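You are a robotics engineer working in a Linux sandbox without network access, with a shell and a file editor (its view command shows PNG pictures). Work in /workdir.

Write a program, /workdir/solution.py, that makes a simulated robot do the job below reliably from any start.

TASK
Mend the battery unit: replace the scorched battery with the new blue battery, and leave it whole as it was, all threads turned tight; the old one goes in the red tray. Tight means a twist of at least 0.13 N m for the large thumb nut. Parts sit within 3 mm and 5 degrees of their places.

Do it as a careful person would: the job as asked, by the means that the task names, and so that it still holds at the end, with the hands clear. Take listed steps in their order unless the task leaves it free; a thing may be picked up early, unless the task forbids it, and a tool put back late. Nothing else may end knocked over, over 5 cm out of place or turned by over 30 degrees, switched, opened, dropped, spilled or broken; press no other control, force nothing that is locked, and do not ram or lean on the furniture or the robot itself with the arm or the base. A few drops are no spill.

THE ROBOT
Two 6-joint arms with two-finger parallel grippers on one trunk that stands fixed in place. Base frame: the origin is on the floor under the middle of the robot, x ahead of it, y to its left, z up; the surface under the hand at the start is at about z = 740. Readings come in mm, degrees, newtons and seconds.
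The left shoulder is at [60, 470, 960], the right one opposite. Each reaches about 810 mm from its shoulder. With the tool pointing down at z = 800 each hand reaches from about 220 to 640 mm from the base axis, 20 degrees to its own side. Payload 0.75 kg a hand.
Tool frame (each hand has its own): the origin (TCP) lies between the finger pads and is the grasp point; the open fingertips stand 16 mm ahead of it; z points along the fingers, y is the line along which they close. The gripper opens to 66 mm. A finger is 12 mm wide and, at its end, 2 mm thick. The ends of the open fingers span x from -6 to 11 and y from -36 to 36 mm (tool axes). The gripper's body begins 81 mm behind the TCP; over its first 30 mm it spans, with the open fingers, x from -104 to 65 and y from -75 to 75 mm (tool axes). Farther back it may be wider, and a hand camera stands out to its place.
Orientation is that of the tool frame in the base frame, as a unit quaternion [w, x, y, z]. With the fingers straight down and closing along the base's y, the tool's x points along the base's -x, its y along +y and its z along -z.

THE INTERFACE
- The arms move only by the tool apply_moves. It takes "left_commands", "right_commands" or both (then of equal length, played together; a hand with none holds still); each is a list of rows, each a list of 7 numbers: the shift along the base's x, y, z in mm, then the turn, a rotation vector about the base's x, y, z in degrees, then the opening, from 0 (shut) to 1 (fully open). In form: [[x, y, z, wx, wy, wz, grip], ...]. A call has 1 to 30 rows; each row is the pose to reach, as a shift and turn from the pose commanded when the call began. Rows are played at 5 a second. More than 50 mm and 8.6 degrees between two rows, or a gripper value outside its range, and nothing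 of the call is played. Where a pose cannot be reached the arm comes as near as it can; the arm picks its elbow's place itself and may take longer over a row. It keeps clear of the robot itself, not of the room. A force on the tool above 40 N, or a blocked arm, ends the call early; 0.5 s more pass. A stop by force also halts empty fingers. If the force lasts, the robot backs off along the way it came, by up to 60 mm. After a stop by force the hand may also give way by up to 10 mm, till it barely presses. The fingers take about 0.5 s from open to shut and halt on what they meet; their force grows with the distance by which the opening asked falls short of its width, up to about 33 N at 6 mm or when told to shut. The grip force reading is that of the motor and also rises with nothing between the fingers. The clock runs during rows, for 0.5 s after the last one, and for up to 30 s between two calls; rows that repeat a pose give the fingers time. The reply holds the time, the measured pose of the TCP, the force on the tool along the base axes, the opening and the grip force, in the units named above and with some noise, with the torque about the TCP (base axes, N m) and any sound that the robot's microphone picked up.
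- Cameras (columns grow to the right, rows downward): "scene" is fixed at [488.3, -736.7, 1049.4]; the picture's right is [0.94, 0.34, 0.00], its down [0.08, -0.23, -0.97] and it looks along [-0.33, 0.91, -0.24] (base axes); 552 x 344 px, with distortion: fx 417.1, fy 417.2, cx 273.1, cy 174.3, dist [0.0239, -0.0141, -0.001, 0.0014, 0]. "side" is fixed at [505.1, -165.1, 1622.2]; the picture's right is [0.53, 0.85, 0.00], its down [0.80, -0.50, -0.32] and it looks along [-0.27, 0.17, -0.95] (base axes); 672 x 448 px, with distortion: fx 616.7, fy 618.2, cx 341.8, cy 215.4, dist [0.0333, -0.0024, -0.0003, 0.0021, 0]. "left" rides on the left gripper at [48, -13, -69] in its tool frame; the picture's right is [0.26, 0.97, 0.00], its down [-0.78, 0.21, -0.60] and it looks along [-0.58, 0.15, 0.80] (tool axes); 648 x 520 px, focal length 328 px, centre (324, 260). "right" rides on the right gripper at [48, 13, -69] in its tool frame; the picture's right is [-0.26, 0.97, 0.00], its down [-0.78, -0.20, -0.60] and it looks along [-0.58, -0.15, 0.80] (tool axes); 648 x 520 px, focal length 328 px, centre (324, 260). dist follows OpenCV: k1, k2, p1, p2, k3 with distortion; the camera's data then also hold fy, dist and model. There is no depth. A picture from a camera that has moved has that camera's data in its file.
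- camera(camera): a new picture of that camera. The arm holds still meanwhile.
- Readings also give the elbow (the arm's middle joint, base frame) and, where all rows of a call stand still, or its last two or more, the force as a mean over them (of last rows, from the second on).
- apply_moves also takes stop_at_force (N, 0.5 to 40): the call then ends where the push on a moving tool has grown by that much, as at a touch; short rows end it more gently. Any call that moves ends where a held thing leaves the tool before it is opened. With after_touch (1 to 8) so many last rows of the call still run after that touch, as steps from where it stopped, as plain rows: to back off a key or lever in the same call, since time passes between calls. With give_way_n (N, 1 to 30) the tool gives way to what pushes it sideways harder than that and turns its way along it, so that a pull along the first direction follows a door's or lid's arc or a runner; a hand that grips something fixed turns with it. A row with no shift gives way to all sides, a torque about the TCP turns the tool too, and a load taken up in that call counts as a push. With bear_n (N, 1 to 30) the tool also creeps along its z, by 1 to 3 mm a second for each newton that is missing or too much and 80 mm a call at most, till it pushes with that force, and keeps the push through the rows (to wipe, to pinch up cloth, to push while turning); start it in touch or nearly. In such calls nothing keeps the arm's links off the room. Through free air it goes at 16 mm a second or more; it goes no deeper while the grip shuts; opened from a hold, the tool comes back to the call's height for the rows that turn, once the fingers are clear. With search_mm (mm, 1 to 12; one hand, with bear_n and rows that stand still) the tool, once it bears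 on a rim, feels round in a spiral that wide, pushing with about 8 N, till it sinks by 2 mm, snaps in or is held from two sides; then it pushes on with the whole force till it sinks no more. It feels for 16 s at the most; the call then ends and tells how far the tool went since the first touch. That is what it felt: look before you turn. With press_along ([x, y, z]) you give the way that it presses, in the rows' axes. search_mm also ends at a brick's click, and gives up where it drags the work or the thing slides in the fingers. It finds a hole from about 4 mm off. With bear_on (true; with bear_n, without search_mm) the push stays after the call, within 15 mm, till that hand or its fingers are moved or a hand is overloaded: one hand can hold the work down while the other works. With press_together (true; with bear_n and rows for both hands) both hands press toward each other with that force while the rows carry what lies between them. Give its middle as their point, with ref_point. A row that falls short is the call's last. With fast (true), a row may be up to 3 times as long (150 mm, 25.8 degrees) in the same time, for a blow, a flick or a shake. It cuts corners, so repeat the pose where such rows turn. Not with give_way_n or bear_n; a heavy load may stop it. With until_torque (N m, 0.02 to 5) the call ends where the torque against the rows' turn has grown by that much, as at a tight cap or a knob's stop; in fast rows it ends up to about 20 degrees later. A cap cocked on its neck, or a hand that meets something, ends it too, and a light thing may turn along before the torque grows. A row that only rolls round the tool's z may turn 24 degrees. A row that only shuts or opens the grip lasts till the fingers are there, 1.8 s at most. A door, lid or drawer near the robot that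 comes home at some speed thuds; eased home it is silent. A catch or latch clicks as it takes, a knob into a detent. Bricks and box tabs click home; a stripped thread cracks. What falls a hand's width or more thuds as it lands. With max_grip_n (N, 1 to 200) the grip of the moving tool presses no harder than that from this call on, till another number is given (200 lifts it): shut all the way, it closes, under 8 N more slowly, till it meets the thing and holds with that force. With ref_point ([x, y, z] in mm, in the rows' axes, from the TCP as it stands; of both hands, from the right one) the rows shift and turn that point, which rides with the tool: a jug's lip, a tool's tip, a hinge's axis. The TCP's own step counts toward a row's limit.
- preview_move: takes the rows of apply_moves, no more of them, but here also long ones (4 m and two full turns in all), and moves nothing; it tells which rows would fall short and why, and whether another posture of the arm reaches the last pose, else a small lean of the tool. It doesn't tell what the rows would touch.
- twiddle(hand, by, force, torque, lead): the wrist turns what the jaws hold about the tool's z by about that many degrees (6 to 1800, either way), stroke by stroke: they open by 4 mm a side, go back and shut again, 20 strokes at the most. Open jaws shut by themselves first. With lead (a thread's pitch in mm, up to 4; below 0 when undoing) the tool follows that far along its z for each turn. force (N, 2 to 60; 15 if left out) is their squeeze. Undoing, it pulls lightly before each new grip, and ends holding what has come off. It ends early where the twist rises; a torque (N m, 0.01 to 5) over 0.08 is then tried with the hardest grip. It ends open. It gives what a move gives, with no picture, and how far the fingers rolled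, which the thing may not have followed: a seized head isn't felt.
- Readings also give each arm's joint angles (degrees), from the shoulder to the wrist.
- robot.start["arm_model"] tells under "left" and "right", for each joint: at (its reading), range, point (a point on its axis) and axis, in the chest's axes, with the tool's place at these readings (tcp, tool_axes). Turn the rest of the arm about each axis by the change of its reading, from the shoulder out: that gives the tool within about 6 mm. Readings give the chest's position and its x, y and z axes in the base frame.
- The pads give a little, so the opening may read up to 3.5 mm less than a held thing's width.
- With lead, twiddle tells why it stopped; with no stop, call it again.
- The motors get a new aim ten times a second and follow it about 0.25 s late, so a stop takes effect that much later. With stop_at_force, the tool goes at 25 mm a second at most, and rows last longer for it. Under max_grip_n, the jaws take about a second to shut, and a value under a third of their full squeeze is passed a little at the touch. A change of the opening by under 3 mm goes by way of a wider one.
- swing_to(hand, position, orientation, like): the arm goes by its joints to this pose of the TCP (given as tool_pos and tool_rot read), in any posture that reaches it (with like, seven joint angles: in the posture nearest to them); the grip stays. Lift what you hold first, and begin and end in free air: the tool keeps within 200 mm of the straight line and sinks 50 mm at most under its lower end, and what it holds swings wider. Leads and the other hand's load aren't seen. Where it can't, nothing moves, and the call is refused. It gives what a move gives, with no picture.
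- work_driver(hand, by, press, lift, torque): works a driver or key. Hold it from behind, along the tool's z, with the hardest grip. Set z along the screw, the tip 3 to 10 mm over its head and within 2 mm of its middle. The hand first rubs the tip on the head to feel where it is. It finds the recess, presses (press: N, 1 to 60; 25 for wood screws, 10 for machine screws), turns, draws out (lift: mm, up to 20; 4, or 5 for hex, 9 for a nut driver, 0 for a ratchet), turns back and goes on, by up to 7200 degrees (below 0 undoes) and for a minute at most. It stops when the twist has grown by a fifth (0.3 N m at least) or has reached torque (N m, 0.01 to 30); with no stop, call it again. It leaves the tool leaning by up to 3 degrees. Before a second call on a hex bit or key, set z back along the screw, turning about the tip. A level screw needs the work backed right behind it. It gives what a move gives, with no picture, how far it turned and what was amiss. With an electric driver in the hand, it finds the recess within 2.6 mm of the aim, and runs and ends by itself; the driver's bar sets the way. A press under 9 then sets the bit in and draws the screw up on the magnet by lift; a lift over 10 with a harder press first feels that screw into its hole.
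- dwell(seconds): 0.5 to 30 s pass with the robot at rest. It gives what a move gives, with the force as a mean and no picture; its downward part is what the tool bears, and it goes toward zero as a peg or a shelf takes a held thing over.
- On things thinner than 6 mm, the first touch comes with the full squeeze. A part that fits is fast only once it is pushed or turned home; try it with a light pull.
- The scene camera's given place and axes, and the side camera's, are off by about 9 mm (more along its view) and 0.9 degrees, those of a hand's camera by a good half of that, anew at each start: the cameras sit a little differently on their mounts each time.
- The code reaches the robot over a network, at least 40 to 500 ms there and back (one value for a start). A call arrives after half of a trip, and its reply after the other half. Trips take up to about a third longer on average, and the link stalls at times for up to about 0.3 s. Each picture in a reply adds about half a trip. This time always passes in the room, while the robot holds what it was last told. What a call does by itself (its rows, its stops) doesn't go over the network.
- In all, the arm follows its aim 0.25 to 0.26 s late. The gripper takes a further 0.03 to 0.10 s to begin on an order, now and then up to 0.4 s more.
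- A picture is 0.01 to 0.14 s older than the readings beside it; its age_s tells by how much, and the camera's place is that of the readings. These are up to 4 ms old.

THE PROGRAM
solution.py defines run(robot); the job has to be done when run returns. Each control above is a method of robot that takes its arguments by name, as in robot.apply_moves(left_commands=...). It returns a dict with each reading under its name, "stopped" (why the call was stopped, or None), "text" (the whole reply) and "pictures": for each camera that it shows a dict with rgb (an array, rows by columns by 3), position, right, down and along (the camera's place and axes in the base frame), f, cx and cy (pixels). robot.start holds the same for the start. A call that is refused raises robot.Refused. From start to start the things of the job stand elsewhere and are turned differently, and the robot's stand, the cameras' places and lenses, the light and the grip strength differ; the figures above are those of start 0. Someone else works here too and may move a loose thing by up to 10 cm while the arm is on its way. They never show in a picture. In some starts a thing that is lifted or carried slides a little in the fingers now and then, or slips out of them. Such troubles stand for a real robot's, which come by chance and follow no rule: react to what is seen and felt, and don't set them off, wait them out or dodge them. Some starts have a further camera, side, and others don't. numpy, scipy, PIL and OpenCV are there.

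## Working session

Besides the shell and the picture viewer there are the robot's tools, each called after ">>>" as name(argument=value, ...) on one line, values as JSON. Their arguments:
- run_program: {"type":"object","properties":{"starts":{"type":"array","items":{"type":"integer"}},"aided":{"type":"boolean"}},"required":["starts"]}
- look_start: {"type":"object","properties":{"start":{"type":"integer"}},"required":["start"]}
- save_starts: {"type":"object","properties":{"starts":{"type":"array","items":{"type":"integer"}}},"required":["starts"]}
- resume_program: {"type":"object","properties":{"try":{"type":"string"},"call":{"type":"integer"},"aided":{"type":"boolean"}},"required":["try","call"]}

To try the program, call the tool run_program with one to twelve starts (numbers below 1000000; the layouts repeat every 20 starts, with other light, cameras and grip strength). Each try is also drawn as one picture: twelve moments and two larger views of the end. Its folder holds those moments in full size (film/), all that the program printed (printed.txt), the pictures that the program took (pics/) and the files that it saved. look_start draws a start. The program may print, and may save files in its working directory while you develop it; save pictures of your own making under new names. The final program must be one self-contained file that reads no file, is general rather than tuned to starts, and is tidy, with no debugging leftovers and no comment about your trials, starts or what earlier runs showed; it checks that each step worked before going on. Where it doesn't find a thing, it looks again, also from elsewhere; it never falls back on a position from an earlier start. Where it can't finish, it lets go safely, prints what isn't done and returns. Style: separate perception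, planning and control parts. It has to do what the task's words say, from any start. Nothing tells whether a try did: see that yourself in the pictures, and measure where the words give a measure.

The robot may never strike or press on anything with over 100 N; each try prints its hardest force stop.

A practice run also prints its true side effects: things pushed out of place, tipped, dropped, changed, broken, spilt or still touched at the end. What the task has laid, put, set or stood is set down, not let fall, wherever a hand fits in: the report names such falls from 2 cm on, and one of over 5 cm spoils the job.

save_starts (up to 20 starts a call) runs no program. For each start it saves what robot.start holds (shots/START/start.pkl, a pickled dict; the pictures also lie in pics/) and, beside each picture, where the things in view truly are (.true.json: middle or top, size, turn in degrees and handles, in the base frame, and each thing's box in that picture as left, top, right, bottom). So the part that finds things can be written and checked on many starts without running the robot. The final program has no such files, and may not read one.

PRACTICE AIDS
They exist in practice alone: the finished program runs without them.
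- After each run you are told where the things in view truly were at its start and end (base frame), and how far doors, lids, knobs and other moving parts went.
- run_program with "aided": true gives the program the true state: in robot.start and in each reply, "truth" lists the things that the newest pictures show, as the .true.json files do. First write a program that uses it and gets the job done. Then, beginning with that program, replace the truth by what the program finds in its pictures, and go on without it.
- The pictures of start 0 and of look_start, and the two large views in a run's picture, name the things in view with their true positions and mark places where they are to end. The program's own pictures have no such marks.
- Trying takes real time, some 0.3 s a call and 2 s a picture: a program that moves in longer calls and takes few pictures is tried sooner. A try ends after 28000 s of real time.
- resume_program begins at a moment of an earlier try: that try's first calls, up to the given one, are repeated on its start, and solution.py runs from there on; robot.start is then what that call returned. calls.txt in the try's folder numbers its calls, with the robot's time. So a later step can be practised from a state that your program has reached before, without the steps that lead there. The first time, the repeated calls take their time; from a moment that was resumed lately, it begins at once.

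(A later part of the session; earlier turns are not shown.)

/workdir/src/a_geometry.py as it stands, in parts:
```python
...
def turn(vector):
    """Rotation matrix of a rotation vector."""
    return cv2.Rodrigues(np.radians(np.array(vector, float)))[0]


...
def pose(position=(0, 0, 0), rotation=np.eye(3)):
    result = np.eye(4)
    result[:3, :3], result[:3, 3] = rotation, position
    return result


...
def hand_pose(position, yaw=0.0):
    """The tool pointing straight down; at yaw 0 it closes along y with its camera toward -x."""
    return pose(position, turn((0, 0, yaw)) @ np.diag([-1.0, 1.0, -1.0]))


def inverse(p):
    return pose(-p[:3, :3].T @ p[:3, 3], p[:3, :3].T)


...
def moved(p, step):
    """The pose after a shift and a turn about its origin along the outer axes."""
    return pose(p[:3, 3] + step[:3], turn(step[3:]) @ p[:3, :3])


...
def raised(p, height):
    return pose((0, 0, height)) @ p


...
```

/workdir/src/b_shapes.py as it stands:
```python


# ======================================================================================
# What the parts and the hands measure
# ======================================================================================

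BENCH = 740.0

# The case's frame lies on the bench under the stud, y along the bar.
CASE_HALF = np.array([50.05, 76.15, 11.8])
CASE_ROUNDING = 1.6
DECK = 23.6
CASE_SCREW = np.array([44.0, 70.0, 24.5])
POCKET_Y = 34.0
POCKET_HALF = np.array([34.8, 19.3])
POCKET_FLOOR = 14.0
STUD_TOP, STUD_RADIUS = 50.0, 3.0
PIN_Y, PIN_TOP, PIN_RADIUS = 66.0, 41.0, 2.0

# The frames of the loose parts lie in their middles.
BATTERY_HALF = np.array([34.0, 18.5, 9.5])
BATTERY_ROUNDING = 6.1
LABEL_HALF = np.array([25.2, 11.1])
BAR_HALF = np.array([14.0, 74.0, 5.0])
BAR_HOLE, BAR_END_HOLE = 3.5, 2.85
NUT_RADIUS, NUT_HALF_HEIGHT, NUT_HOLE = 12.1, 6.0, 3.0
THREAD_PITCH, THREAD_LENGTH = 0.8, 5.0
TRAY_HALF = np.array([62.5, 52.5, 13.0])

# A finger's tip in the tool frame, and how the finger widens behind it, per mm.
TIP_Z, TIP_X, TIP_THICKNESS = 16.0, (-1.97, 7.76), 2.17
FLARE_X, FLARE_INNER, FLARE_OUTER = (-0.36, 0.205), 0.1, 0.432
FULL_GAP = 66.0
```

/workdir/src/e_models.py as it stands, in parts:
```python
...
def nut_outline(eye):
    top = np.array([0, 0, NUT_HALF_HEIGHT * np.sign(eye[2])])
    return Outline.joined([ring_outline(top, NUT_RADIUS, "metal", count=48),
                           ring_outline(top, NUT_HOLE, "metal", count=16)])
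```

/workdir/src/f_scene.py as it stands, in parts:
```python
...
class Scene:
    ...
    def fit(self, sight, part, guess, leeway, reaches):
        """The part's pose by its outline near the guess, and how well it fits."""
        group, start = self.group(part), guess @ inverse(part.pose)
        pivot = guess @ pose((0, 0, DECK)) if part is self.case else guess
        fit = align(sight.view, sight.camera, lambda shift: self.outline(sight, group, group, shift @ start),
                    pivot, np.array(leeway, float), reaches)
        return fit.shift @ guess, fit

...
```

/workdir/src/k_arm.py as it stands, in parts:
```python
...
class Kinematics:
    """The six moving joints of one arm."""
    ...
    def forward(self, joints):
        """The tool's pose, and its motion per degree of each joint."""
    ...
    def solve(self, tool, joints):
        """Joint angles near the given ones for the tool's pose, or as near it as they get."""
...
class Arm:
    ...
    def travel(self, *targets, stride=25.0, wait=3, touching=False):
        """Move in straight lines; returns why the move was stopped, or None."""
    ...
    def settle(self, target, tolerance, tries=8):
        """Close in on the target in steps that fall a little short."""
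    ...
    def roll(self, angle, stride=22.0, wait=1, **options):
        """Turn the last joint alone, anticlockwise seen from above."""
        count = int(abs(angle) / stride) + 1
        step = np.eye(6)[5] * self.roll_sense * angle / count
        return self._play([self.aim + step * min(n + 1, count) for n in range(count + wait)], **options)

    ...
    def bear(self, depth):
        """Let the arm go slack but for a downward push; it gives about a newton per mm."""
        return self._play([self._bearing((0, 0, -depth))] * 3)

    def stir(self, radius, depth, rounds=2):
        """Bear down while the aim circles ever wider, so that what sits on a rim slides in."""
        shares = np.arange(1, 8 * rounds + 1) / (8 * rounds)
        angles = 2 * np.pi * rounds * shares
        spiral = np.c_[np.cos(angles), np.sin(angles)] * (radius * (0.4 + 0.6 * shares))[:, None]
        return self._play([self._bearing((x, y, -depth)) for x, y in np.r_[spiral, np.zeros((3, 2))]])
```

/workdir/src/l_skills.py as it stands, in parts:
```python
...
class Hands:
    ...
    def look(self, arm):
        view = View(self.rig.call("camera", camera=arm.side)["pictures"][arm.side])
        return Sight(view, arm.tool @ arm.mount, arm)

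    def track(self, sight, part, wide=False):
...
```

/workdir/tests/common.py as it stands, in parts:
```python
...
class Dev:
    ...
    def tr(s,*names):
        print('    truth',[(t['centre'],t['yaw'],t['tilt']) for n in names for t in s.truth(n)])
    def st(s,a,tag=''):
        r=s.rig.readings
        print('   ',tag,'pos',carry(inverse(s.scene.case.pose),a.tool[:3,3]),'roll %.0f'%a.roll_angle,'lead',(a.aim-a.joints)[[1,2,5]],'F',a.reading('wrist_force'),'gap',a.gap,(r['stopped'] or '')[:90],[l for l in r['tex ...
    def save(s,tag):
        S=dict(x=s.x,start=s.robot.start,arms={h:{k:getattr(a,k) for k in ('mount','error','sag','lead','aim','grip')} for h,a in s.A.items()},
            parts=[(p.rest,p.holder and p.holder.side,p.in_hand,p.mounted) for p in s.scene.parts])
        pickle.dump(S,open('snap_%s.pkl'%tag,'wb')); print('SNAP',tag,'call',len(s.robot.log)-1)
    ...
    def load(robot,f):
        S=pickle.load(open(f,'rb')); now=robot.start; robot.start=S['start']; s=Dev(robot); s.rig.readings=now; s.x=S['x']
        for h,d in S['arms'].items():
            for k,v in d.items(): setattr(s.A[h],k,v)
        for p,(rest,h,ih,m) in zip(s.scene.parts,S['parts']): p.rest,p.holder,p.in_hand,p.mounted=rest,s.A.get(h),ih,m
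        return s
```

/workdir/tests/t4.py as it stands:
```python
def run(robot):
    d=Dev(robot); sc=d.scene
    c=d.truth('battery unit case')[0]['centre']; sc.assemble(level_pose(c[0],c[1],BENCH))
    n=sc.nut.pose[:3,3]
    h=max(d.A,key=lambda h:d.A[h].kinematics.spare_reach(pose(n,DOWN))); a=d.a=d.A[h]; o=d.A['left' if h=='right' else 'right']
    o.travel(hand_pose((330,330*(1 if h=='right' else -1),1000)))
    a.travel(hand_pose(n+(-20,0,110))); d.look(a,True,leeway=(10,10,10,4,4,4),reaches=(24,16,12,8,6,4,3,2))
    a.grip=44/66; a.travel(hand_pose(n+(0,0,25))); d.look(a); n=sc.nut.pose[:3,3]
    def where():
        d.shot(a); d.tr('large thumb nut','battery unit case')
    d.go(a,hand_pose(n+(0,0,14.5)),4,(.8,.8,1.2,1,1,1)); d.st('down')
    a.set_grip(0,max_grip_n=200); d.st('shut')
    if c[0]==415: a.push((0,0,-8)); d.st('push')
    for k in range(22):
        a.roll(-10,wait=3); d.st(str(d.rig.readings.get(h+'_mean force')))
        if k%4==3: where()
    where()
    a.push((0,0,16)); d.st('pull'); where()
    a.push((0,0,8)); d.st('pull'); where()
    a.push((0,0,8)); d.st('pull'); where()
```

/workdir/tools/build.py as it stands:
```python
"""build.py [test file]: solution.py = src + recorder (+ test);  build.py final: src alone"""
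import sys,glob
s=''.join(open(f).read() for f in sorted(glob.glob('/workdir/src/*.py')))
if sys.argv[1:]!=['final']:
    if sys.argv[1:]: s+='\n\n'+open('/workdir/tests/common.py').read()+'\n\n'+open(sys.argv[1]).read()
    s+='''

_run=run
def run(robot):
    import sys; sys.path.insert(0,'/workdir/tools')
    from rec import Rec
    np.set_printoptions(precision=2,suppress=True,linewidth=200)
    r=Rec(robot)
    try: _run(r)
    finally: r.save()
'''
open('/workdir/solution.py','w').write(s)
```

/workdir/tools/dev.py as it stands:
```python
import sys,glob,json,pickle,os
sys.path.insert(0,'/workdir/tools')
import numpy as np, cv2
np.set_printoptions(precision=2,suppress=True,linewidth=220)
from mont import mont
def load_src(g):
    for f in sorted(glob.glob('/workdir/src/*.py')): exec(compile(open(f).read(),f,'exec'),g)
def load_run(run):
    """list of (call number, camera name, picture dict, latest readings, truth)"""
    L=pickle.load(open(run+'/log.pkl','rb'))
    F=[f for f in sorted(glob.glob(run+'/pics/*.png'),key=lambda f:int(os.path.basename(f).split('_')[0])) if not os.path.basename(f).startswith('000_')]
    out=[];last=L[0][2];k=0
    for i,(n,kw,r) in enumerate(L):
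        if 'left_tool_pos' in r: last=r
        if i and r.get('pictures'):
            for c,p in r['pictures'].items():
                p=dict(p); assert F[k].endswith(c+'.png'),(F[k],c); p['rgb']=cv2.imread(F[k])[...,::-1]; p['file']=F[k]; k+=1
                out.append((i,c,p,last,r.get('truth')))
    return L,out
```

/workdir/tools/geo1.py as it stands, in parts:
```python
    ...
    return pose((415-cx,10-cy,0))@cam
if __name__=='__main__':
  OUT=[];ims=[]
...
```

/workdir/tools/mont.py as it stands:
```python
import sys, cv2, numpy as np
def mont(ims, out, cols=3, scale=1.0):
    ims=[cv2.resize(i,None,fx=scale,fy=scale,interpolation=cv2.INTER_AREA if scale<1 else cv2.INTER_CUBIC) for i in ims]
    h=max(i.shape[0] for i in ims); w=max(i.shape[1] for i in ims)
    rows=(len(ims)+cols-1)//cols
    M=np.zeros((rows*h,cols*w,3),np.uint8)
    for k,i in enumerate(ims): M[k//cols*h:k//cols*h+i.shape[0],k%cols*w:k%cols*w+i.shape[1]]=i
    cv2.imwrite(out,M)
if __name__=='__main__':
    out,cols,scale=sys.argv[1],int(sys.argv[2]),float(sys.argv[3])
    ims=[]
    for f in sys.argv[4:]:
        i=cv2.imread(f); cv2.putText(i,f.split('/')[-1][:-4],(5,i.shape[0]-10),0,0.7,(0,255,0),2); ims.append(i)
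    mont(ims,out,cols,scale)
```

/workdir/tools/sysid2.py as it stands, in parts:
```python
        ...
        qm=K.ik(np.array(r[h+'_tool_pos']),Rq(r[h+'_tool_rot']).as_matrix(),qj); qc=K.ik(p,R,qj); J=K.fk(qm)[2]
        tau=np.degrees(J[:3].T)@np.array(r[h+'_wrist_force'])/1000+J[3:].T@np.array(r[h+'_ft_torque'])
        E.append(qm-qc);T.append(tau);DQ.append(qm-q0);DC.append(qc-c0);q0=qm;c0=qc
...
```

```bash
cd /workdir && head -42 runs/017_start0/printed.txt | cut -c1-150; ls runs/017_start0/pics/*.png | tr '\n' ' '; python3 tools/mont.py view/a.jpg 3 1 $(ls runs/017_start0/pics/*.png | tail -18 | sed -n '2,5p;10,14p')
```

```text
  track case 0.98 354 [-4.52 -4.26  0.41  1.46  1.76 -2.88]
  track case 0.97 275 [ 0.53  0.25  0.35  0.1  -0.04 -0.16]
    at pos [-18.79 -33.66  40.78] roll 129 lead [-0.38 -0.04  0.1 ] F [2.7, 3.5, 6.7] gap 46.0  
     miss [ 0.21  0.34  1.28  0.3  -0.06  0.06]
    bear pos [-18.58 -33.36  40.88] roll 129 lead [-1.1  -0.18 -0.12] F [1.1, 1.9, 2.0] gap 46.2  
    shut pos [-17.68 -33.46  40.68] roll 128 lead [-1.1  -0.28 -0.42] F [7.1, 8.3, 2.0] gap 36.3  
    lifted pos [-18.79 -34.36  71.58] roll 128 lead [-2.43 -0.78 -0.16] F [2.6, 4.2, -7.6] gap 36.3  
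  held scorched battery 1.0 115 [] [-18.48  -0.33 -17.53] [18.48 -0.33 17.53] tilt [-0.12 -0.2 ]
    truth [([414.0, -23.0, 794.0], -90.0, 0), ([414.0, 11.0, 765.0], -90.0, 0)]
  track case 0.93 118 [-0.05  0.22 -0.21 -0.03 -0.   -0.08]
  held scorched battery 1.0 115 [] [-18.48  -0.35 -17.56] [18.48 -0.35 17.56] tilt [ 0.02 -0.14]
  track case 0.94 120 [-0.25 -0.19 -0.05  0.09  0.05  0.03]
  held scorched battery 1.0 115 [] [-18.44  -0.35 -17.56] [18.44 -0.35 17.56] tilt [ 0.14 -0.15]
     off [ 0.24 -0.02 12.9   0.15  0.14  0.04]
     off [ 0.24 -0.02 12.9   0.15  0.14  0.04]
     entered [-0.45 -0.69  6.41 -0.13  0.11  0.08]
     pos [-19.   -34.85  47.36] roll 128 lead [-0.43 -0.52  0.15] F [-2.6, -4.9, 3.0] gap 36.3  
     home [ 0.65  0.32  0.41  0.25 -0.21  0.06]
     pos [-18.   -33.95  41.26] roll 128 lead [-0.11 -0.5  -0.01] F [4.5, 5.6, 7.5] gap 36.3  
  track case 0.97 353 [ 0.1  -0.06 -0.12 -0.39  0.08  0.23]
    truth [([414.0, -22.0, 763.0], -89.0, 0), ([414.0, 11.0, 765.0], -90.0, 0)]
  track clamp bar 0.96 153 [-0.07  0.47  0.06  0.69  0.11 -0.01]
  track clamp bar 0.96 154 [-0.01  0.04 -0.41 -0.26 -0.09 -0.01]
    at pos [-92.43  -4.82  17.19] roll -30 lead [-0.37 -0.02 -0.01] F [-1.4, 2.7, 5.7] gap 41.2  
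     miss [-0.25  0.64 -0.31  0.32 -0.05 -0.12]
    shut pos [-92.13  -4.92  17.19] roll -30 lead [-0.37 -0.02  0.09] F [5.4, -9.0, 8.4] gap 27.4  
    lifted pos [-92.13  -4.52  76.59] roll -30 lead [-2.16 -0.86  0.17] F [2.1, -5.4, -6.6] gap 27.4  
  held clamp bar 0.94 130 [] [ -1.79   0.17 -12.06] [ 1.79  0.17 12.06] tilt [-0.27  0.21]
SNAP bar call 32
  track case 0.99 120 [ 1.01  0.42  0.28 -0.24 -0.02  2.95]
  held clamp bar 0.93 128 [] [ -1.83   0.13 -12.04] [ 1.83  0.13 12.04] tilt [ 0.36 -0.05]
  track case 1.0 126 [ 0.2  -0.48 -0.14 -0.01  0.1  -0.  ]
  held clamp bar 0.94 129 [] [ -2.11   0.12 -11.99] [ 2.11  0.12 11.99] tilt [0.32 0.25]
     off [-0.74  1.01 20.55 -0.23  0.34 -0.12]
     off [ 0.26 -0.67 22.43 -0.81 -0.06 -0.12]
     entered [-1.06 -0.1  10.96  0.16  0.13 -0.19]
     pos [-1.25 -2.27 60.94] roll -34 lead [-0.6  -0.58  0.16] F [-12.0, 16.2, 0.5] gap 27.4  
     home [-0.75 -0.39 -0.55 -0.23 -0.02  0.13]
     pos [-0.96 -2.49 49.44] roll -34 lead [ 0.25 -0.78 -0.11] F [8.3, -10.4, 11.3] gap 27.4  
  track case 0.96 357 [ 0.39  0.39 -0.17  0.11 -0.5   0.1 ]
    truth [([414.0, 12.0, 778.0], -90.0, 0), ([414.0, 11.0, 765.0], -90.0, 0)]
  track thumb nut 0.81 52 [-1.3   0.56 -0.66  0.    0.01  0.  ]
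runs/017_start0/pics/133_left.png runs/017_start0/pics/140_right.png runs/017_start0/pics/142_right.png runs/017_start0/pics/148_right.png runs/017_start0/pics/150_right.png runs/017_start0/pics/154_right.png runs/017_start0/pics/160_right.png runs/017_start0/pics/164_left.png runs/017_start0/pics/166_left.png runs/017_start0/pics/170_left.png runs/017_start0/pics/173_left.png runs/017_start0/pics/178_left.png runs/017_start0/pics/188_left.png runs/017_start0/pics/192_left.png runs/017_start0/pics/194_left.png runs/017_start0/pics/198_left.png runs/017_start0/pics/201_left.png runs/017_start0/pics/205_left.png runs/017_start0/pics/213_left.png runs/017_start0/pics/216_left.png runs/017_start0/pics/218_left.png runs/017_start0/pics/220_left.png 
```

View /workdir/view/a.jpg

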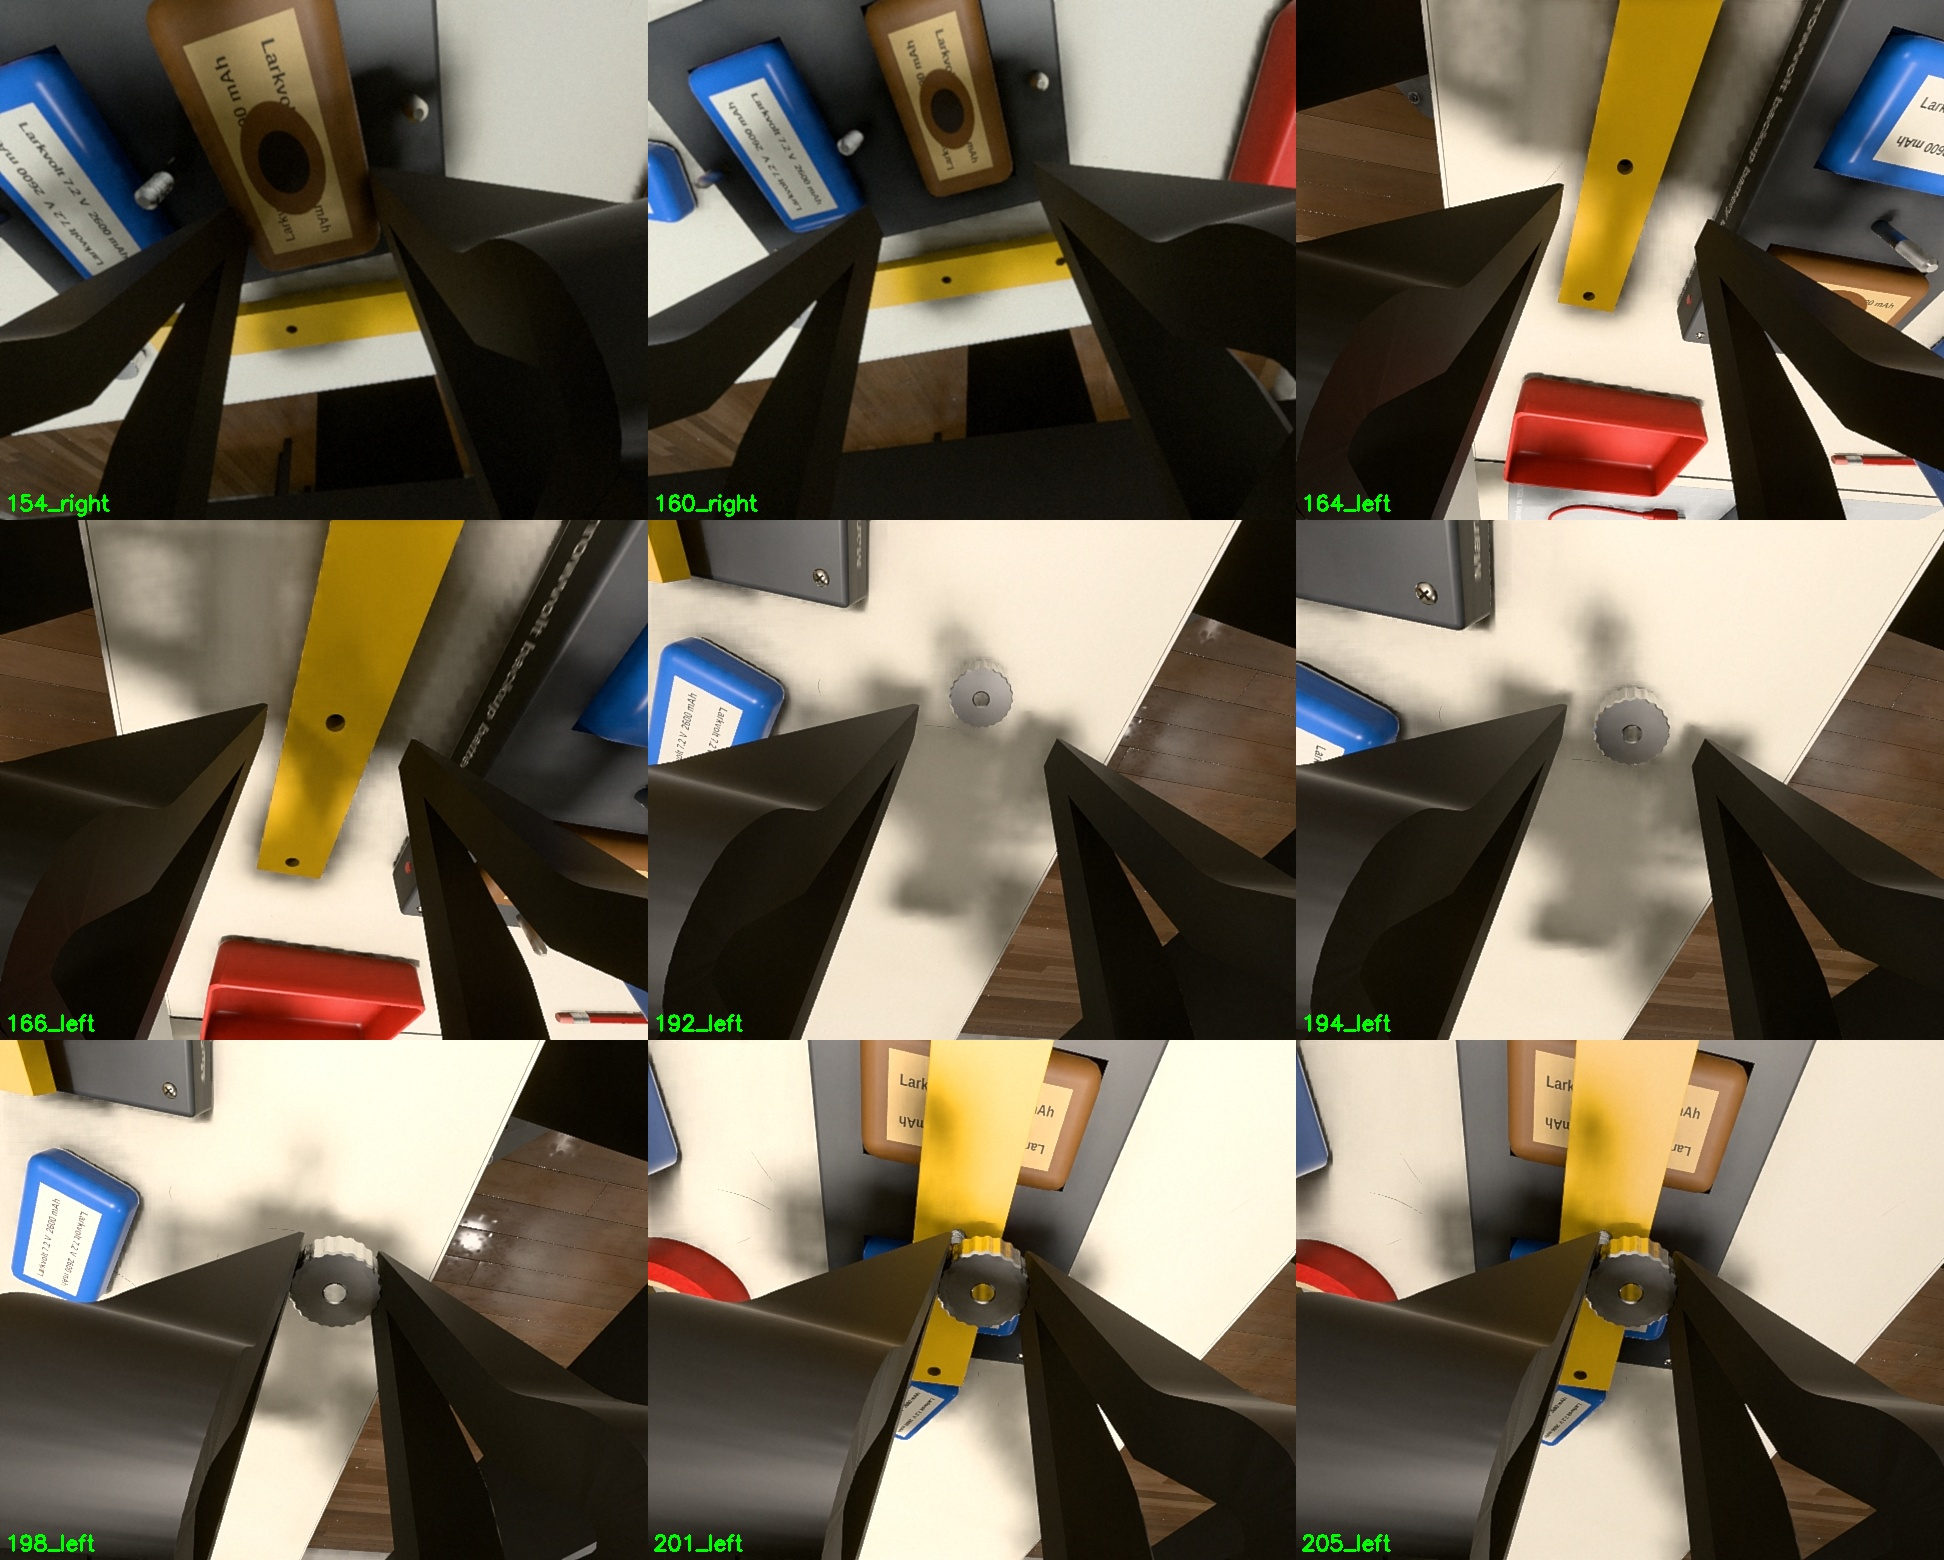

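```bash
cd /workdir && python3 - <<'E'
import sys; sys.path.insert(0,'tools')
from dev import *
ims=[]
for f,(x,y) in (('runs/017_start0/pics/198_left.png',(335,245)),('runs/017_start0/pics/201_left.png',(335,245)),('runs/017_start0/pics/194_left.png',(335,205)),('runs/016_start0/pics/107_left.png',(335,170)),('runs/014_start0/pics/060_left.png',(320,200)),('runs/014_start0/pics/117_left.png',(300,130))):
    i=cv2.imread(f)[y-75:y+75,x-75:x+75]; ims.append(cv2.resize(i,None,fx=3.4,fy=3.4,interpolation=cv2.INTER_CUBIC))
mont(ims,'view/a.jpg',3)
E
```

```text
(no output)
```

View /workdir/view/a.jpg

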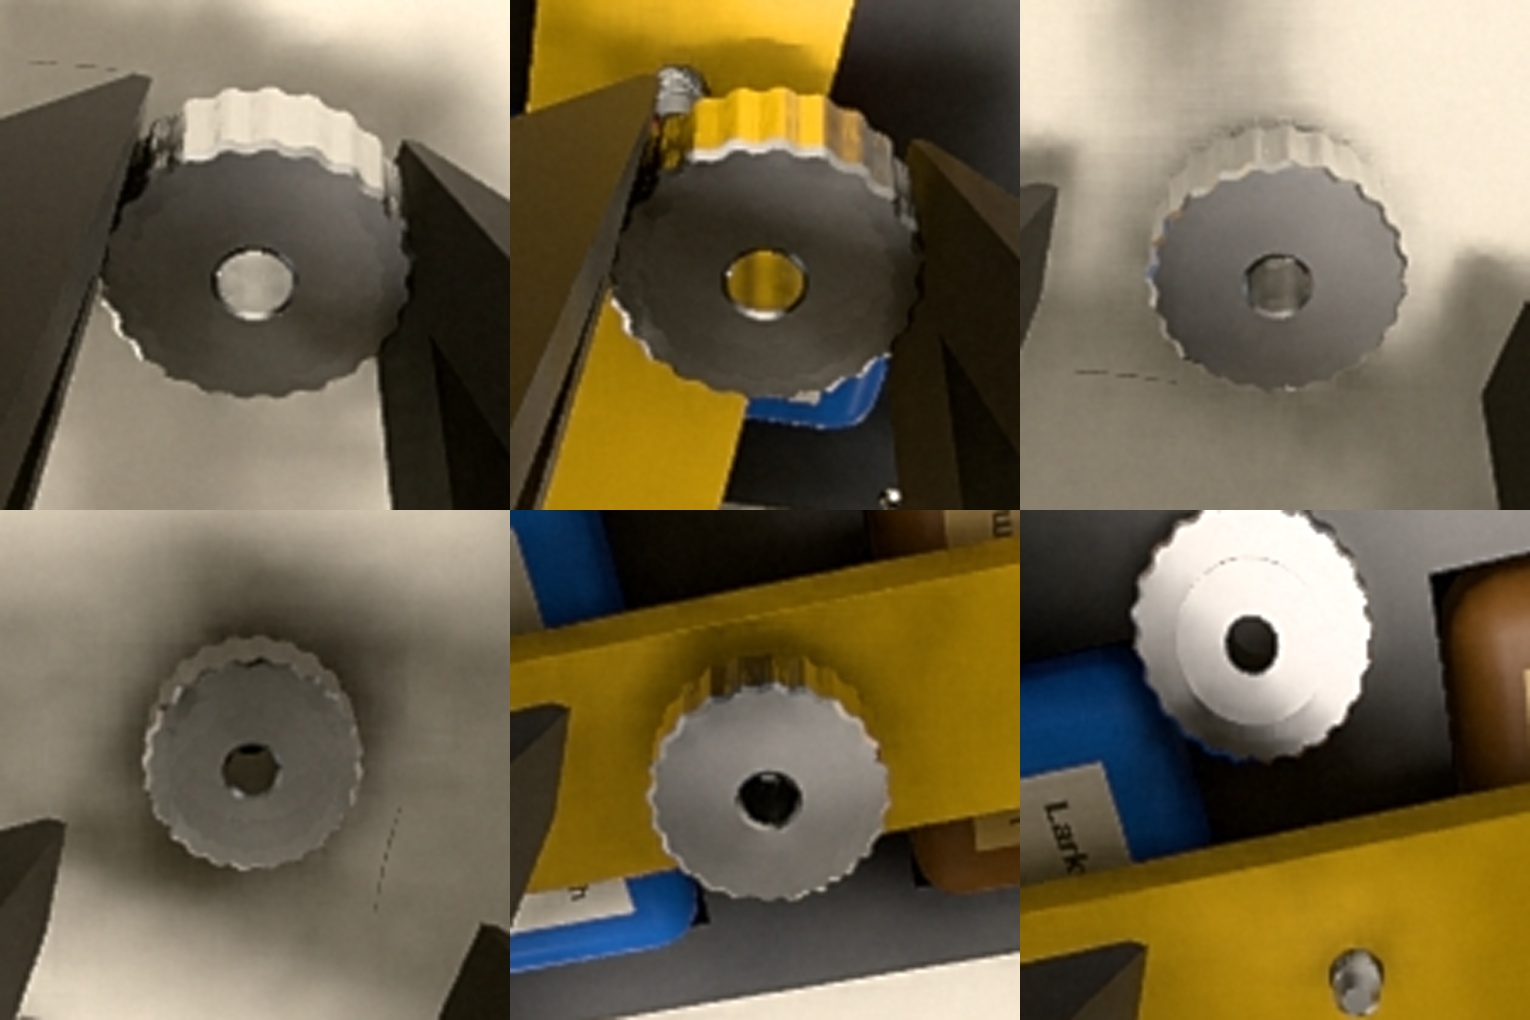

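```bash
cd /workdir && head -3 runs/017_start0/calls.txt; tail -2 runs/017_start0/calls.txt; sed -i 's/ring_outline(top, NUT_RADIUS, "metal", count=48)/ring_outline(top, NUT_RIM, "metal", count=48)/' src/e_models.py && sed -i 's/^NUT_RADIUS, NUT_HALF_HEIGHT, NUT_HOLE = 12.1, 6.0, 3.0/NUT_RADIUS, NUT_RIM, NUT_HALF_HEIGHT, NUT_HOLE = 12.0, 11.6, 6.0, 3.0/' src/b_shapes.py && cat > tests/t9.py <<'E'
def run(robot):
    d=Dev.load(robot,'/workdir/runs/017_start0/snap_nut.pkl'); sc=d.scene; H=d.H; a=d.A['left']; part=sc.nut
    part.in_hand=pose((0,0,12),np.diag([-1.,1,-1]))
    def held(s):
        for lw in ((3,3,3,1,1,.01),(3,.2,1,1,1,.01)):
            seen,f=sc.fit(s,part,part.pose,lw,(8,6,4,3,2)); ih=inverse(a.tool)@seen; print('   held',round(f.support,2),f.points,ih[:3,3])
        part.in_hand=pose(ih[:3,3],part.in_hand[:3,:3])
    seat=lambda: pose(sc.seat(sc.nut)[:3,3]+(0,0,4.5),turn((0,0,0)))
    t=lambda h,x=0,y=0: pose((x,y,h))@seat()@inverse(part.in_hand)
    off=lambda: part.pose[:3,3]-seat()[:3,3]
    a.travel(t(20)); s=H.look(a); H.track(s,sc.case,True); held(s)
    for x,y in ((0,2.5),(1.5,0),(0,-1.2),(0,0)):
        a.travel(t(7,x,y),stride=4); a.settle(t(7,x,y),(.6,.6,2,.8,.8,1),4); s=H.look(a); H.track(s,sc.case); held(s)
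        a.settle(t(6,x,y),(.4,.4,2,.8,.8,1),4); print('  over',off())
        a.travel(t(-3,x,y),stride=2,touching=True); print('  down',off()); d.st(a); H.look(a); d.tr('large thumb nut','battery unit case')
        if x or y:
            a.stir(2.5,5); print('  stirred',off()); d.st(a); H.look(a); d.tr('large thumb nut','battery unit case')
    a.bear(4); d.save('onstud')
    for k in range(2): a.roll(-100); d.st(a,'roll'); print('  ',off()); H.look(a); d.tr('large thumb nut','battery unit case')
    a.travel(raised(a.tool,8),stride=3,touching=True); d.st(a,'pull'); H.track(H.look(a),sc.case);d.tr('large thumb nut','battery unit case')
E
python3 tools/build.py tests/t9.py
```

```text
1 1.6 s swing_to
2 1.8 s camera
3 3.6 s swing_to
180 357.1 s apply_moves
181 357.3 s camera
```

>>> resume_program(try="017_start0", call=161, aided=true)

```text
start 0: the program ran to its end; ended at 420 s after 55 calls; force stops 1, the hardest at 40 N; side effects: bu nut is still touched; picture: runs/018_start0/film.png
truly, at the start (base frame, mm): blue battery middle [415.0, 44.0, 763.0], turned -90.0 degrees; blue battery middle [423.0, 148.0, 749.0], turned -24.0 degrees; yellow clamp bar middle [415.0, 10.0, 778.0], turned -90.0 degrees; large thumb nut middle [415.0, 10.0, 789.0], turned -90.0 degrees; scorched battery middle [415.0, -24.0, 763.0], turned -90.0 degrees; red tray top [347.0, -196.0, 744.0], turned -94.0 degrees; battery unit case middle [415.0, 10.0, 765.0], turned -90.0 degrees; insulating tape middle [545.0, 90.0, 749.0], turned -90.0 degrees; small screw middle [599.0, 179.0, 756.0], turned 70.0 degrees; small screw middle [611.0, 222.0, 756.0], turned -24.0 degrees; steel parts dish middle [620.0, 200.0, 761.0], turned -90.0 degrees; small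 screw middle [631.0, 190.0, 756.0], turned 23.0 degrees; red tray middle [347.0, -196.0, 753.0], turned -94.0 degrees; tester's TEST key middle [574.0, 357.0, 764.0], slid to -0.0 (shut 0.0, open 2.0); cell tester's contact clip middle [565.0, 383.0, 770.0], turned to -0.0 degrees (shut 0.0, open 100.0); cell tester middle [595.0, 380.0, 754.0], turned -96.0 degrees
truly, at the end (base frame, mm): blue battery middle [415.0, 45.0, 763.0], turned -90.0 degrees; blue battery middle [423.0, 148.0, 749.0], turned -24.0 degrees; yellow clamp bar middle [415.0, 10.0, 778.0], turned -90.0 degrees; large thumb nut middle [424.0, 3.0, 838.0], turned -136.0 degrees; scorched battery middle [415.0, -23.0, 763.0], turned -90.0 degrees; red tray top [347.0, -196.0, 744.0], turned -94.0 degrees; battery unit case middle [415.0, 11.0, 765.0], turned -90.0 degrees; red tray middle [347.0, -196.0, 753.0], turned -94.0 degrees; insulating tape middle [545.0, 90.0, 749.0], turned -90.0 degrees; red lead middle [365.0, -410.0, 743.0]; parts bin middle [640.0, -50.0, 802.0], turned -90.0 degrees; small screw middle [599.0, 179.0, 756.0], turned 70.0 degrees; small screw middle [631.0, 190.0, 756.0], turned 23.0 degrees; steel parts dish middle [620.0, 200.0, 761.0], turned -90.0 degrees; small screw middle [611.0, 222.0, 756.0], turned -24.0 degrees; pencil middle [635.0, -195.0, 744.0], turned 8.0 degrees
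truly, parts that move: tester's TEST key slides from 0 (shut) to 2 (open) mm: -0 at the start, -0 to -0 on the way, -0 at the end; cell tester's contact clip turns from 0 (shut) to 100 (open) degrees: -0 at the start, -0 to -0 on the way, -0 at the end
.3 stopped in row 5 (left hand): the force on the tool passed its limit at 40 N (the readings 
    truth [([414.0, 12.0, 794.0], 63.0, 0), ([414.0, 12.0, 765.0], -90.0, 0)]
  stirred [ 2.73 -2.56  5.44]
     pos [ 0.7  -2.68 68.34] roll 52 lead [-0.7   0.67  0.01] F [10.8, -14.2, -1.3] gap 21.3  
    truth [([415.0, 9.0, 799.0], 64.0, 1), ([415.0, 11.0, 765.0], -90.0, 0)]
  track case 0.87 228 [-0.28 -0.91 -0.07 -0.6   1.5  -0.47]
   held 0.62 30 [-0.53  0.17  9.07]
   held 0.64 32 [-0.62  0.19  9.2 ]
  over [ 1.49 -0.64  5.51]
  down [ 4.24 -3.03  7.61]
     pos [ 3.37 -3.25 70.3 ] roll 51 lead [ 0.21  0.36 -0.11] F [-7.1, 10.2, 0.9] gap 21.3  
    truth [([419.0, 8.0, 801.0], 64.0, 3), ([415.0, 11.0, 765.0], -90.0, 0)]
  stirred [ 9.01 -8.17 17.82]
     pos [ 7.72 -8.37 80.5 ] roll 51 lead [-0.53  1.43 -0.01] F [8.6, -9.3, 1.1] gap 21.3  
    truth [([424.0, 3.0, 811.0], 64.0, 3), ([415.0, 11.0, 765.0], -90.0, 0)]
  track case 0.84 255 [-0.15  0.25  0.16  0.2  -0.03  0.19]
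   held 0.64 32 [-0.22 -0.2   8.47]
   held 0.66 33 [-0.54  0.2   9.03]
  over [-0.23 -1.51  7.02]
  down [ 3.14 -5.83  6.83]
     pos [ 2.2  -6.   69.35] roll 51 lead [-0.03  0.89  0.05] F [-6.1, 7.5, 0.6] gap 21.3  
    truth [([418.0, 5.0, 800.0], 64.0, 3), ([415.0, 11.0, 765.0], -90.0, 0)]
  stirred [  7.8  -11.63  17.74]
     pos [  6.4  -11.83  80.25] roll 51 lead [-0.94  2.21 -0.1 ] F [5.7, -8.3, 1.8] gap 21.3  
    truth [([423.0, -1.0, 811.0], 64.0, 3), ([415.0, 11.0, 765.0], -90.0, 0)]
  track case 0.82 255 [ 0.12 -0.19  0.07 -0.07 -0.1  -0.07]
   held 0.7 35 [-0.11 -0.16  8.3 ]
   held 0.7 35 [-0.49  0.2   8.93]
  over [-0.25 -0.1   7.46]
  down [ 0.5  -0.77  3.76]
     pos [-0.04 -0.87 66.19] roll 51 lead [0.42 0.44 0.03] F [-3.1, 3.9, 3.3] gap 21.3  
    truth [([416.0, 10.0, 797.0], 64.0, 3), ([415.0, 11.0, 765.0], -90.0, 0)]
SNAP onstud call 49
    roll pos [ 1.92 -3.68 77.99] roll -49 lead [-1.92  4.71  0.11] F [-4.8, 4.8, 1.3] gap 21.3  
   [ 2.01 -4.27 15.57]
    truth [([418.0, 7.0, 809.0], -36.0, 2), ([415.0, 11.0, 765.0], -90.0, 0)]
    roll pos [ 3.03 -3.44 75.29] roll -148 lead [-4.02  8.41 -0.79] F [8.0, -8.6, 1.1] gap 21.3  
   [ 2.58 -3.15 12.87]
    truth [([419.0, 8.0, 806.0], -136.0, 1), ([415.0, 11.0, 765.0], -90.0, 0)]
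    pull pos [  7.48  -8.37 107.39] roll -148 lead [-9.6  19.74 -0.23] F [-4.2, 4.5, 1.0] gap 21.3  
  track case 0.83 232 [-0.5   0.32 -0.08  0.11 -1.01  0.17]
    truth [([424.0, 3.0, 838.0], -136.0, 1), ([415.0, 11.0, 765.0], -90.0, 0)]
```

```bash
cd /workdir && head -16 runs/018_start0/printed.txt | cut -c1-190; python3 - <<'E'
import pickle
L=pickle.load(open('runs/018_start0/log.pkl','rb'))
for i,(n,k,r) in enumerate(L[:22]):
    if n=='apply_moves':
        print(i,len(k['left_commands']),[round(x,1) for x in k['left_commands'][-1]],r['left_tool_pos'],r['left_joint angles'][1:6:2],r['left_wrist_force'],r['stopped'] or '')
E
```

```text
  track case 0.8 251 [-0.03  1.02  2.55  0.25 -0.27 -0.04]
   held 0.72 38 [-0.04 -0.4   7.49]
   held 0.61 30 [-2.26  0.11 10.33]
  track case 0.8 231 [ 0.54  0.    0.11 -0.12  0.25  0.06]
   held 0.72 38 [-0.09 -0.44  7.47]
   held 0.63 31 [-1.78  0.16  9.42]
  over [0.44 1.78 7.52]
  down [-0.7   1.18  0.12]
     pos [-2.39  1.1  63.04] roll 52 lead [0. 0. 0.] F [-1.8, 0.1, -0.9] gap 21.3 stopped in row 5 (left hand): the force on the tool passed its limit at 40 N (the readings 
    truth [([414.0, 12.0, 794.0], 63.0, 0), ([414.0, 12.0, 765.0], -90.0, 0)]
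  stirred [ 2.73 -2.56  5.44]
     pos [ 0.7  -2.68 68.34] roll 52 lead [-0.7   0.67  0.01] F [10.8, -14.2, -1.3] gap 21.3  
    truth [([415.0, 9.0, 799.0], 64.0, 1), ([415.0, 11.0, 765.0], -90.0, 0)]
  track case 0.87 228 [-0.28 -0.91 -0.07 -0.6   1.5  -0.47]
   held 0.62 30 [-0.53  0.17  9.07]
   held 0.64 32 [-0.62  0.19  9.2 ]
1 21 [99.8, -94.9, -8.9, 2.3, -1.3, -89.1, 0.0] [411.5, 10.7, 816.8] [57.7, 42.6, 80.3] [-10.3, 14.1, -0.8] 
3 7 [0.1, 0.6, 5.2, -0.9, -1.1, 0.1, 0.0] [411.0, 13.8, 807.4] [57.6, 44.6, 78.6] [15.4, -20.3, -3.8] 
4 5 [0.2, 0.3, 3.2, 0.0, -0.1, -0.0, 0.0] [410.9, 14.0, 808.4] [57.5, 44.6, 78.8] [5.3, -7.9, -6.4] 
5 5 [0.6, -0.2, 2.0, -0.1, -0.2, -0.0, 0.0] [412.7, 13.6, 812.0] [57.2, 44.5, 78.8] [12.4, -16.7, -4.0] 
6 5 [-1.3, 0.0, -2.4, 0.1, 0.4, 0.0, 0.0] [412.2, 13.3, 811.8] [57.1, 44.7, 78.6] [12.7, -16.7, -4.3] 
8 5 [1.0, 0.7, 0.0, 0.2, -0.3, 0.0, 0.0] [412.1, 14.3, 812.6] [57.1, 44.6, 78.9] [-4.3, 4.2, -4.9] 
9 5 [-1.1, 1.9, -14.3, 0.9, 0.6, 0.0, 0.0] [414.0, 13.9, 811.9] [57.5, 43.8, 79.2] [-13.5, 16.1, 0.4] 
10 5 [-1.0, -0.5, -1.3, -0.1, 0.3, -0.1, 0.0] [413.5, 13.4, 811.7] [57.6, 43.8, 79.2] [-7.9, 10.7, 1.2] 
11 5 [-0.2, 0.4, -1.7, 0.2, 0.1, -0.1, 0.0] [413.4, 13.2, 811.2] [57.6, 43.8, 79.0] [2.6, -2.8, 2.6] 
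12 11 [-0.2, 0.4, -14.4, 0.0, 0.6, 0.1, 0.0] [412.3, 12.6, 803.8] [58.2, 44.1, 78.3] [-1.8, 0.1, -0.9] stopped in row 5 (left hand): the force on the tool passed its limit at 40 N (the readings are from after the stop); the commanded pose is now the measured one
14 19 [2.8, -3.7, 8.7, -1.3, -0.9, 0.0, 0.0] [415.6, 9.0, 809.1] [58.0, 43.5, 77.9] [10.8, -14.2, -1.3] 
16 6 [2.3, -0.4, 10.3, -0.3, -0.0, 0.0, 0.0] [414.1, 11.0, 812.7] [57.7, 43.2, 79.0] [-2.4, 2.3, -5.7] 
17 5 [-0.6, 2.0, -7.6, 0.7, 0.3, -0.0, 0.0] [415.2, 10.7, 813.3] [57.7, 43.2, 78.9] [5.5, -6.7, -1.8] 
18 5 [-0.4, 0.3, -2.3, 0.1, 0.1, -0.0, 0.0] [415.4, 10.5, 813.4] [57.7, 43.2, 78.8] [-7.5, 9.3, -0.9] 
19 5 [-0.6, 0.7, -1.9, 0.3, 0.2, 0.0, 0.0] [415.4, 10.6, 813.4] [57.7, 43.2, 78.8] [4.4, -4.2, 0.6] 
20 5 [-0.5, 0.7, -1.9, 0.2, 0.2, 0.0, 0.0] [415.4, 10.6, 813.2] [57.7, 43.2, 78.8] [-0.6, 0.8, 0.0] 
```

```bash
cd /workdir && cat > tools/torq.py <<'E'
from dev import *
load_src(globals())
def rows(runs,h):
    out=[];P=None
    for run,upto in runs:
        L=pickle.load(open(run+'/log.pkl','rb'))
        if P is None: k=Kinematics(L[0][2],h)
        J=lambda r:np.array(r[h+'_joint angles'])[k.moving]
        for i,(n,kw,r) in enumerate(L[:upto+1]):
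            if not i or h+'_tool_pos' not in r: continue
            if n=='swing_to' and kw['hand']==h: P=hand_pose(kw['position'])
            elif n=='apply_moves' and h+'_commands' in kw: P=moved(P,np.array(kw[h+'_commands'][-1][:6]))
            else: continue
            q=J(r); f,Jc=k.forward(q)
            if r['stopped']: P=f
            F=np.array(r.get(h+'_mean force') or r[h+'_wrist_force']); F1=np.array(r[h+'_wrist_force'])
            tau=lambda F:np.degrees(Jc[:3].T@F)/1000+Jc[3:].T@np.array(r[h+'_ft_torque'])
            out.append((i,k.solve(P,q)-q,tau(F1),tau(F),bool(r['stopped'])))
    return out
if __name__=='__main__':
  R=rows([('runs/016_start0',104),('runs/017_start0',57),('runs/018_start0',99)],'left')
  n=[r[4] for r in R].index(True)
  l=np.array([r[1] for r in R[:n]]); 
  for which in (2,3):
    t=np.array([r[which] for r in R[:n]]); C=[]
    for j in range(6):
        c=np.polyfit(l[:,j],t[:,j],1); C.append(c); print(j,'slope %.2f zero at %.2f'%(c[0],-c[1]/c[0]),'lead sd %.2f'%l[:,j].std(),'tau sd %.2f'%t[:,j].std(),'resid %.2f'%(t[:,j]-np.polyval(c,l[:,j])).std())
  for r in R[n-14:n+14]: print(r[0],'lead',r[1],'tau',r[2],r[4])
E
python3 tools/torq.py
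```

```text
0 slope -0.82 zero at 0.03 lead sd 0.12 tau sd 0.33 resid 0.31
1 slope -1.25 zero at -1.28 lead sd 0.80 tau sd 2.45 resid 2.24
2 slope -0.71 zero at -0.99 lead sd 0.52 tau sd 3.08 resid 3.06
3 slope -0.28 zero at -0.01 lead sd 0.15 tau sd 0.14 resid 0.14
4 slope -1.42 zero at -0.38 lead sd 0.35 tau sd 2.33 resid 2.28
5 slope -0.03 zero at -0.11 lead sd 0.20 tau sd 0.03 resid 0.03
0 slope -0.67 zero at -0.01 lead sd 0.12 tau sd 0.18 resid 0.16
1 slope -1.20 zero at -1.21 lead sd 0.80 tau sd 2.16 resid 1.94
2 slope -0.78 zero at -0.75 lead sd 0.52 tau sd 2.75 resid 2.72
3 slope -0.30 zero at -0.04 lead sd 0.15 tau sd 0.11 resid 0.10
4 slope -1.19 zero at -0.34 lead sd 0.35 tau sd 2.17 resid 2.13
5 slope -0.03 zero at -0.11 lead sd 0.20 tau sd 0.03 resid 0.03
50 lead [ 0.15 -0.26 -0.23  0.06 -0.21  0.22] tau [-0.16 -1.26 -0.29 -0.07  0.46  0.  ] False
52 lead [ 0.24 -0.   -0.14 -0.34 -0.16  0.54] tau [-0.38 -1.37 -1.04 -0.11 -0.03  0.01] False
54 lead [ 0.19 -0.13 -0.34 -0.3   0.24  0.47] tau [ 0.   -1.84 -1.8   0.05 -0.38  0.04] False
55 lead [-0.61 -0.13 -0.34 -0.1  -0.46  0.37] tau [ 0.55 -2.98  0.98  0.38  1.44 -0.01] False
56 lead [ 0.11 -1.95 -0.69  0.01  0.24  0.17] tau [ 0.21  2.64  0.93 -0.06 -0.57 -0.06] False
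1 lead [-0.18 -0.97 -0.46 -0.31  0.06 -0.08] tau [-0.24  2.72  4.42  0.01  3.24  0.01] False
3 lead [-0.01 -3.02  0.76 -0.45 -0.75  0.2 ] tau [ 0.04 -1.35 -5.25  0.14 -4.75  0.07] False
4 lead [-0.01 -3.2   0.69 -0.56 -0.66  0.19] tau [ 0.31  1.94 -0.94  0.21 -2.22  0.05] False
5 lead [-0.01 -3.1   0.79 -0.37 -0.69  0.29] tau [ 0.23 -0.47 -3.95  0.17 -3.86 -0.  ] False
6 lead [-0.01 -2.74  0.53 -0.18 -0.34  0.27] tau [ 0.12 -0.48 -4.07 -0.08 -4.05 -0.03] False
8 lead [-0.01 -2.74  0.63 -0.44 -0.66  0.35] tau [0.45 3.42 2.7  0.29 0.9  0.03] False
9 lead [-0.01 -1.73  1.43 -0.24 -1.26  0.11] tau [0.43 2.56 5.   0.23 3.89 0.03] False
10 lead [-0.01 -1.66  1.36 -0.11 -1.24 -0.06] tau [-0.18  1.07  2.88 -0.13  2.45  0.  ] False
11 lead [-0.01 -1.49  1.36 -0.14 -1.04 -0.14] tau [-0.2  -1.79 -1.47 -0.15 -0.48 -0.  ] False
12 lead [0. 0. 0. 0. 0. 0.] tau [ 0.82  0.48  0.34  0.2   0.01 -0.03] True
14 lead [-0.   -0.7   0.67  0.11 -0.34  0.01] tau [ 0.03 -1.65 -3.96  0.03 -3.28  0.03] False
16 lead [-0.11 -0.79 -0.26  0.07 -0.08 -0.08] tau [ 0.3   3.49  2.23 -0.04  0.36 -0.01] False
17 lead [-0.11 -0.07 -0.19  0.04 -0.    0.03] tau [-0.18  0.06 -1.41  0.05 -1.45  0.03] False
18 lead [-0.11  0.15 -0.19  0.07  0.07  0.01] tau [0.11 2.   3.05 0.05 2.11 0.03] False
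19 lead [-0.11  0.34 -0.19  0.07  0.2   0.01] tau [-0.55 -1.11 -1.6  -0.21 -1.08  0.02] False
20 lead [-0.11  0.52 -0.19  0.07  0.32  0.01] tau [-0.07 -0.1   0.01  0.15 -0.05  0.06] False
22 lead [ 0.02  0.79 -0.19  0.25  0.07 -0.29] tau [-0.33  0.54  2.23 -0.25  2.15 -0.03] False
23 lead [ 0.05  0.83 -0.19  0.27 -0.08 -0.26] tau [ 0.23  0.58  2.24 -0.03  2.16 -0.01] False
24 lead [ 0.05  0.17  0.41  0.09 -0.36 -0.39] tau [ 0.04  1.77  2.92 -0.1   2.27 -0.02] False
25 lead [ 0.05  0.17  0.04 -0.19 -0.03 -0.11] tau [ 0.44 -1.95 -2.89  0.16 -1.93  0.02] False
26 lead [ 0.02  0.21  0.36 -0.05 -0.33 -0.11] tau [-0.4   1.16  2.69 -0.26  2.31 -0.01] False
28 lead [-0.   -0.53  1.43 -0.08 -0.68 -0.01] tau [-0.63 -2.06 -3.08 -0.21 -2.2   0.01] False
30 lead [ 0.15  0.07  0.36  0.08  0.08 -0.3 ] tau [-0.39  0.76  0.88 -0.06  0.44 -0.02] False
```

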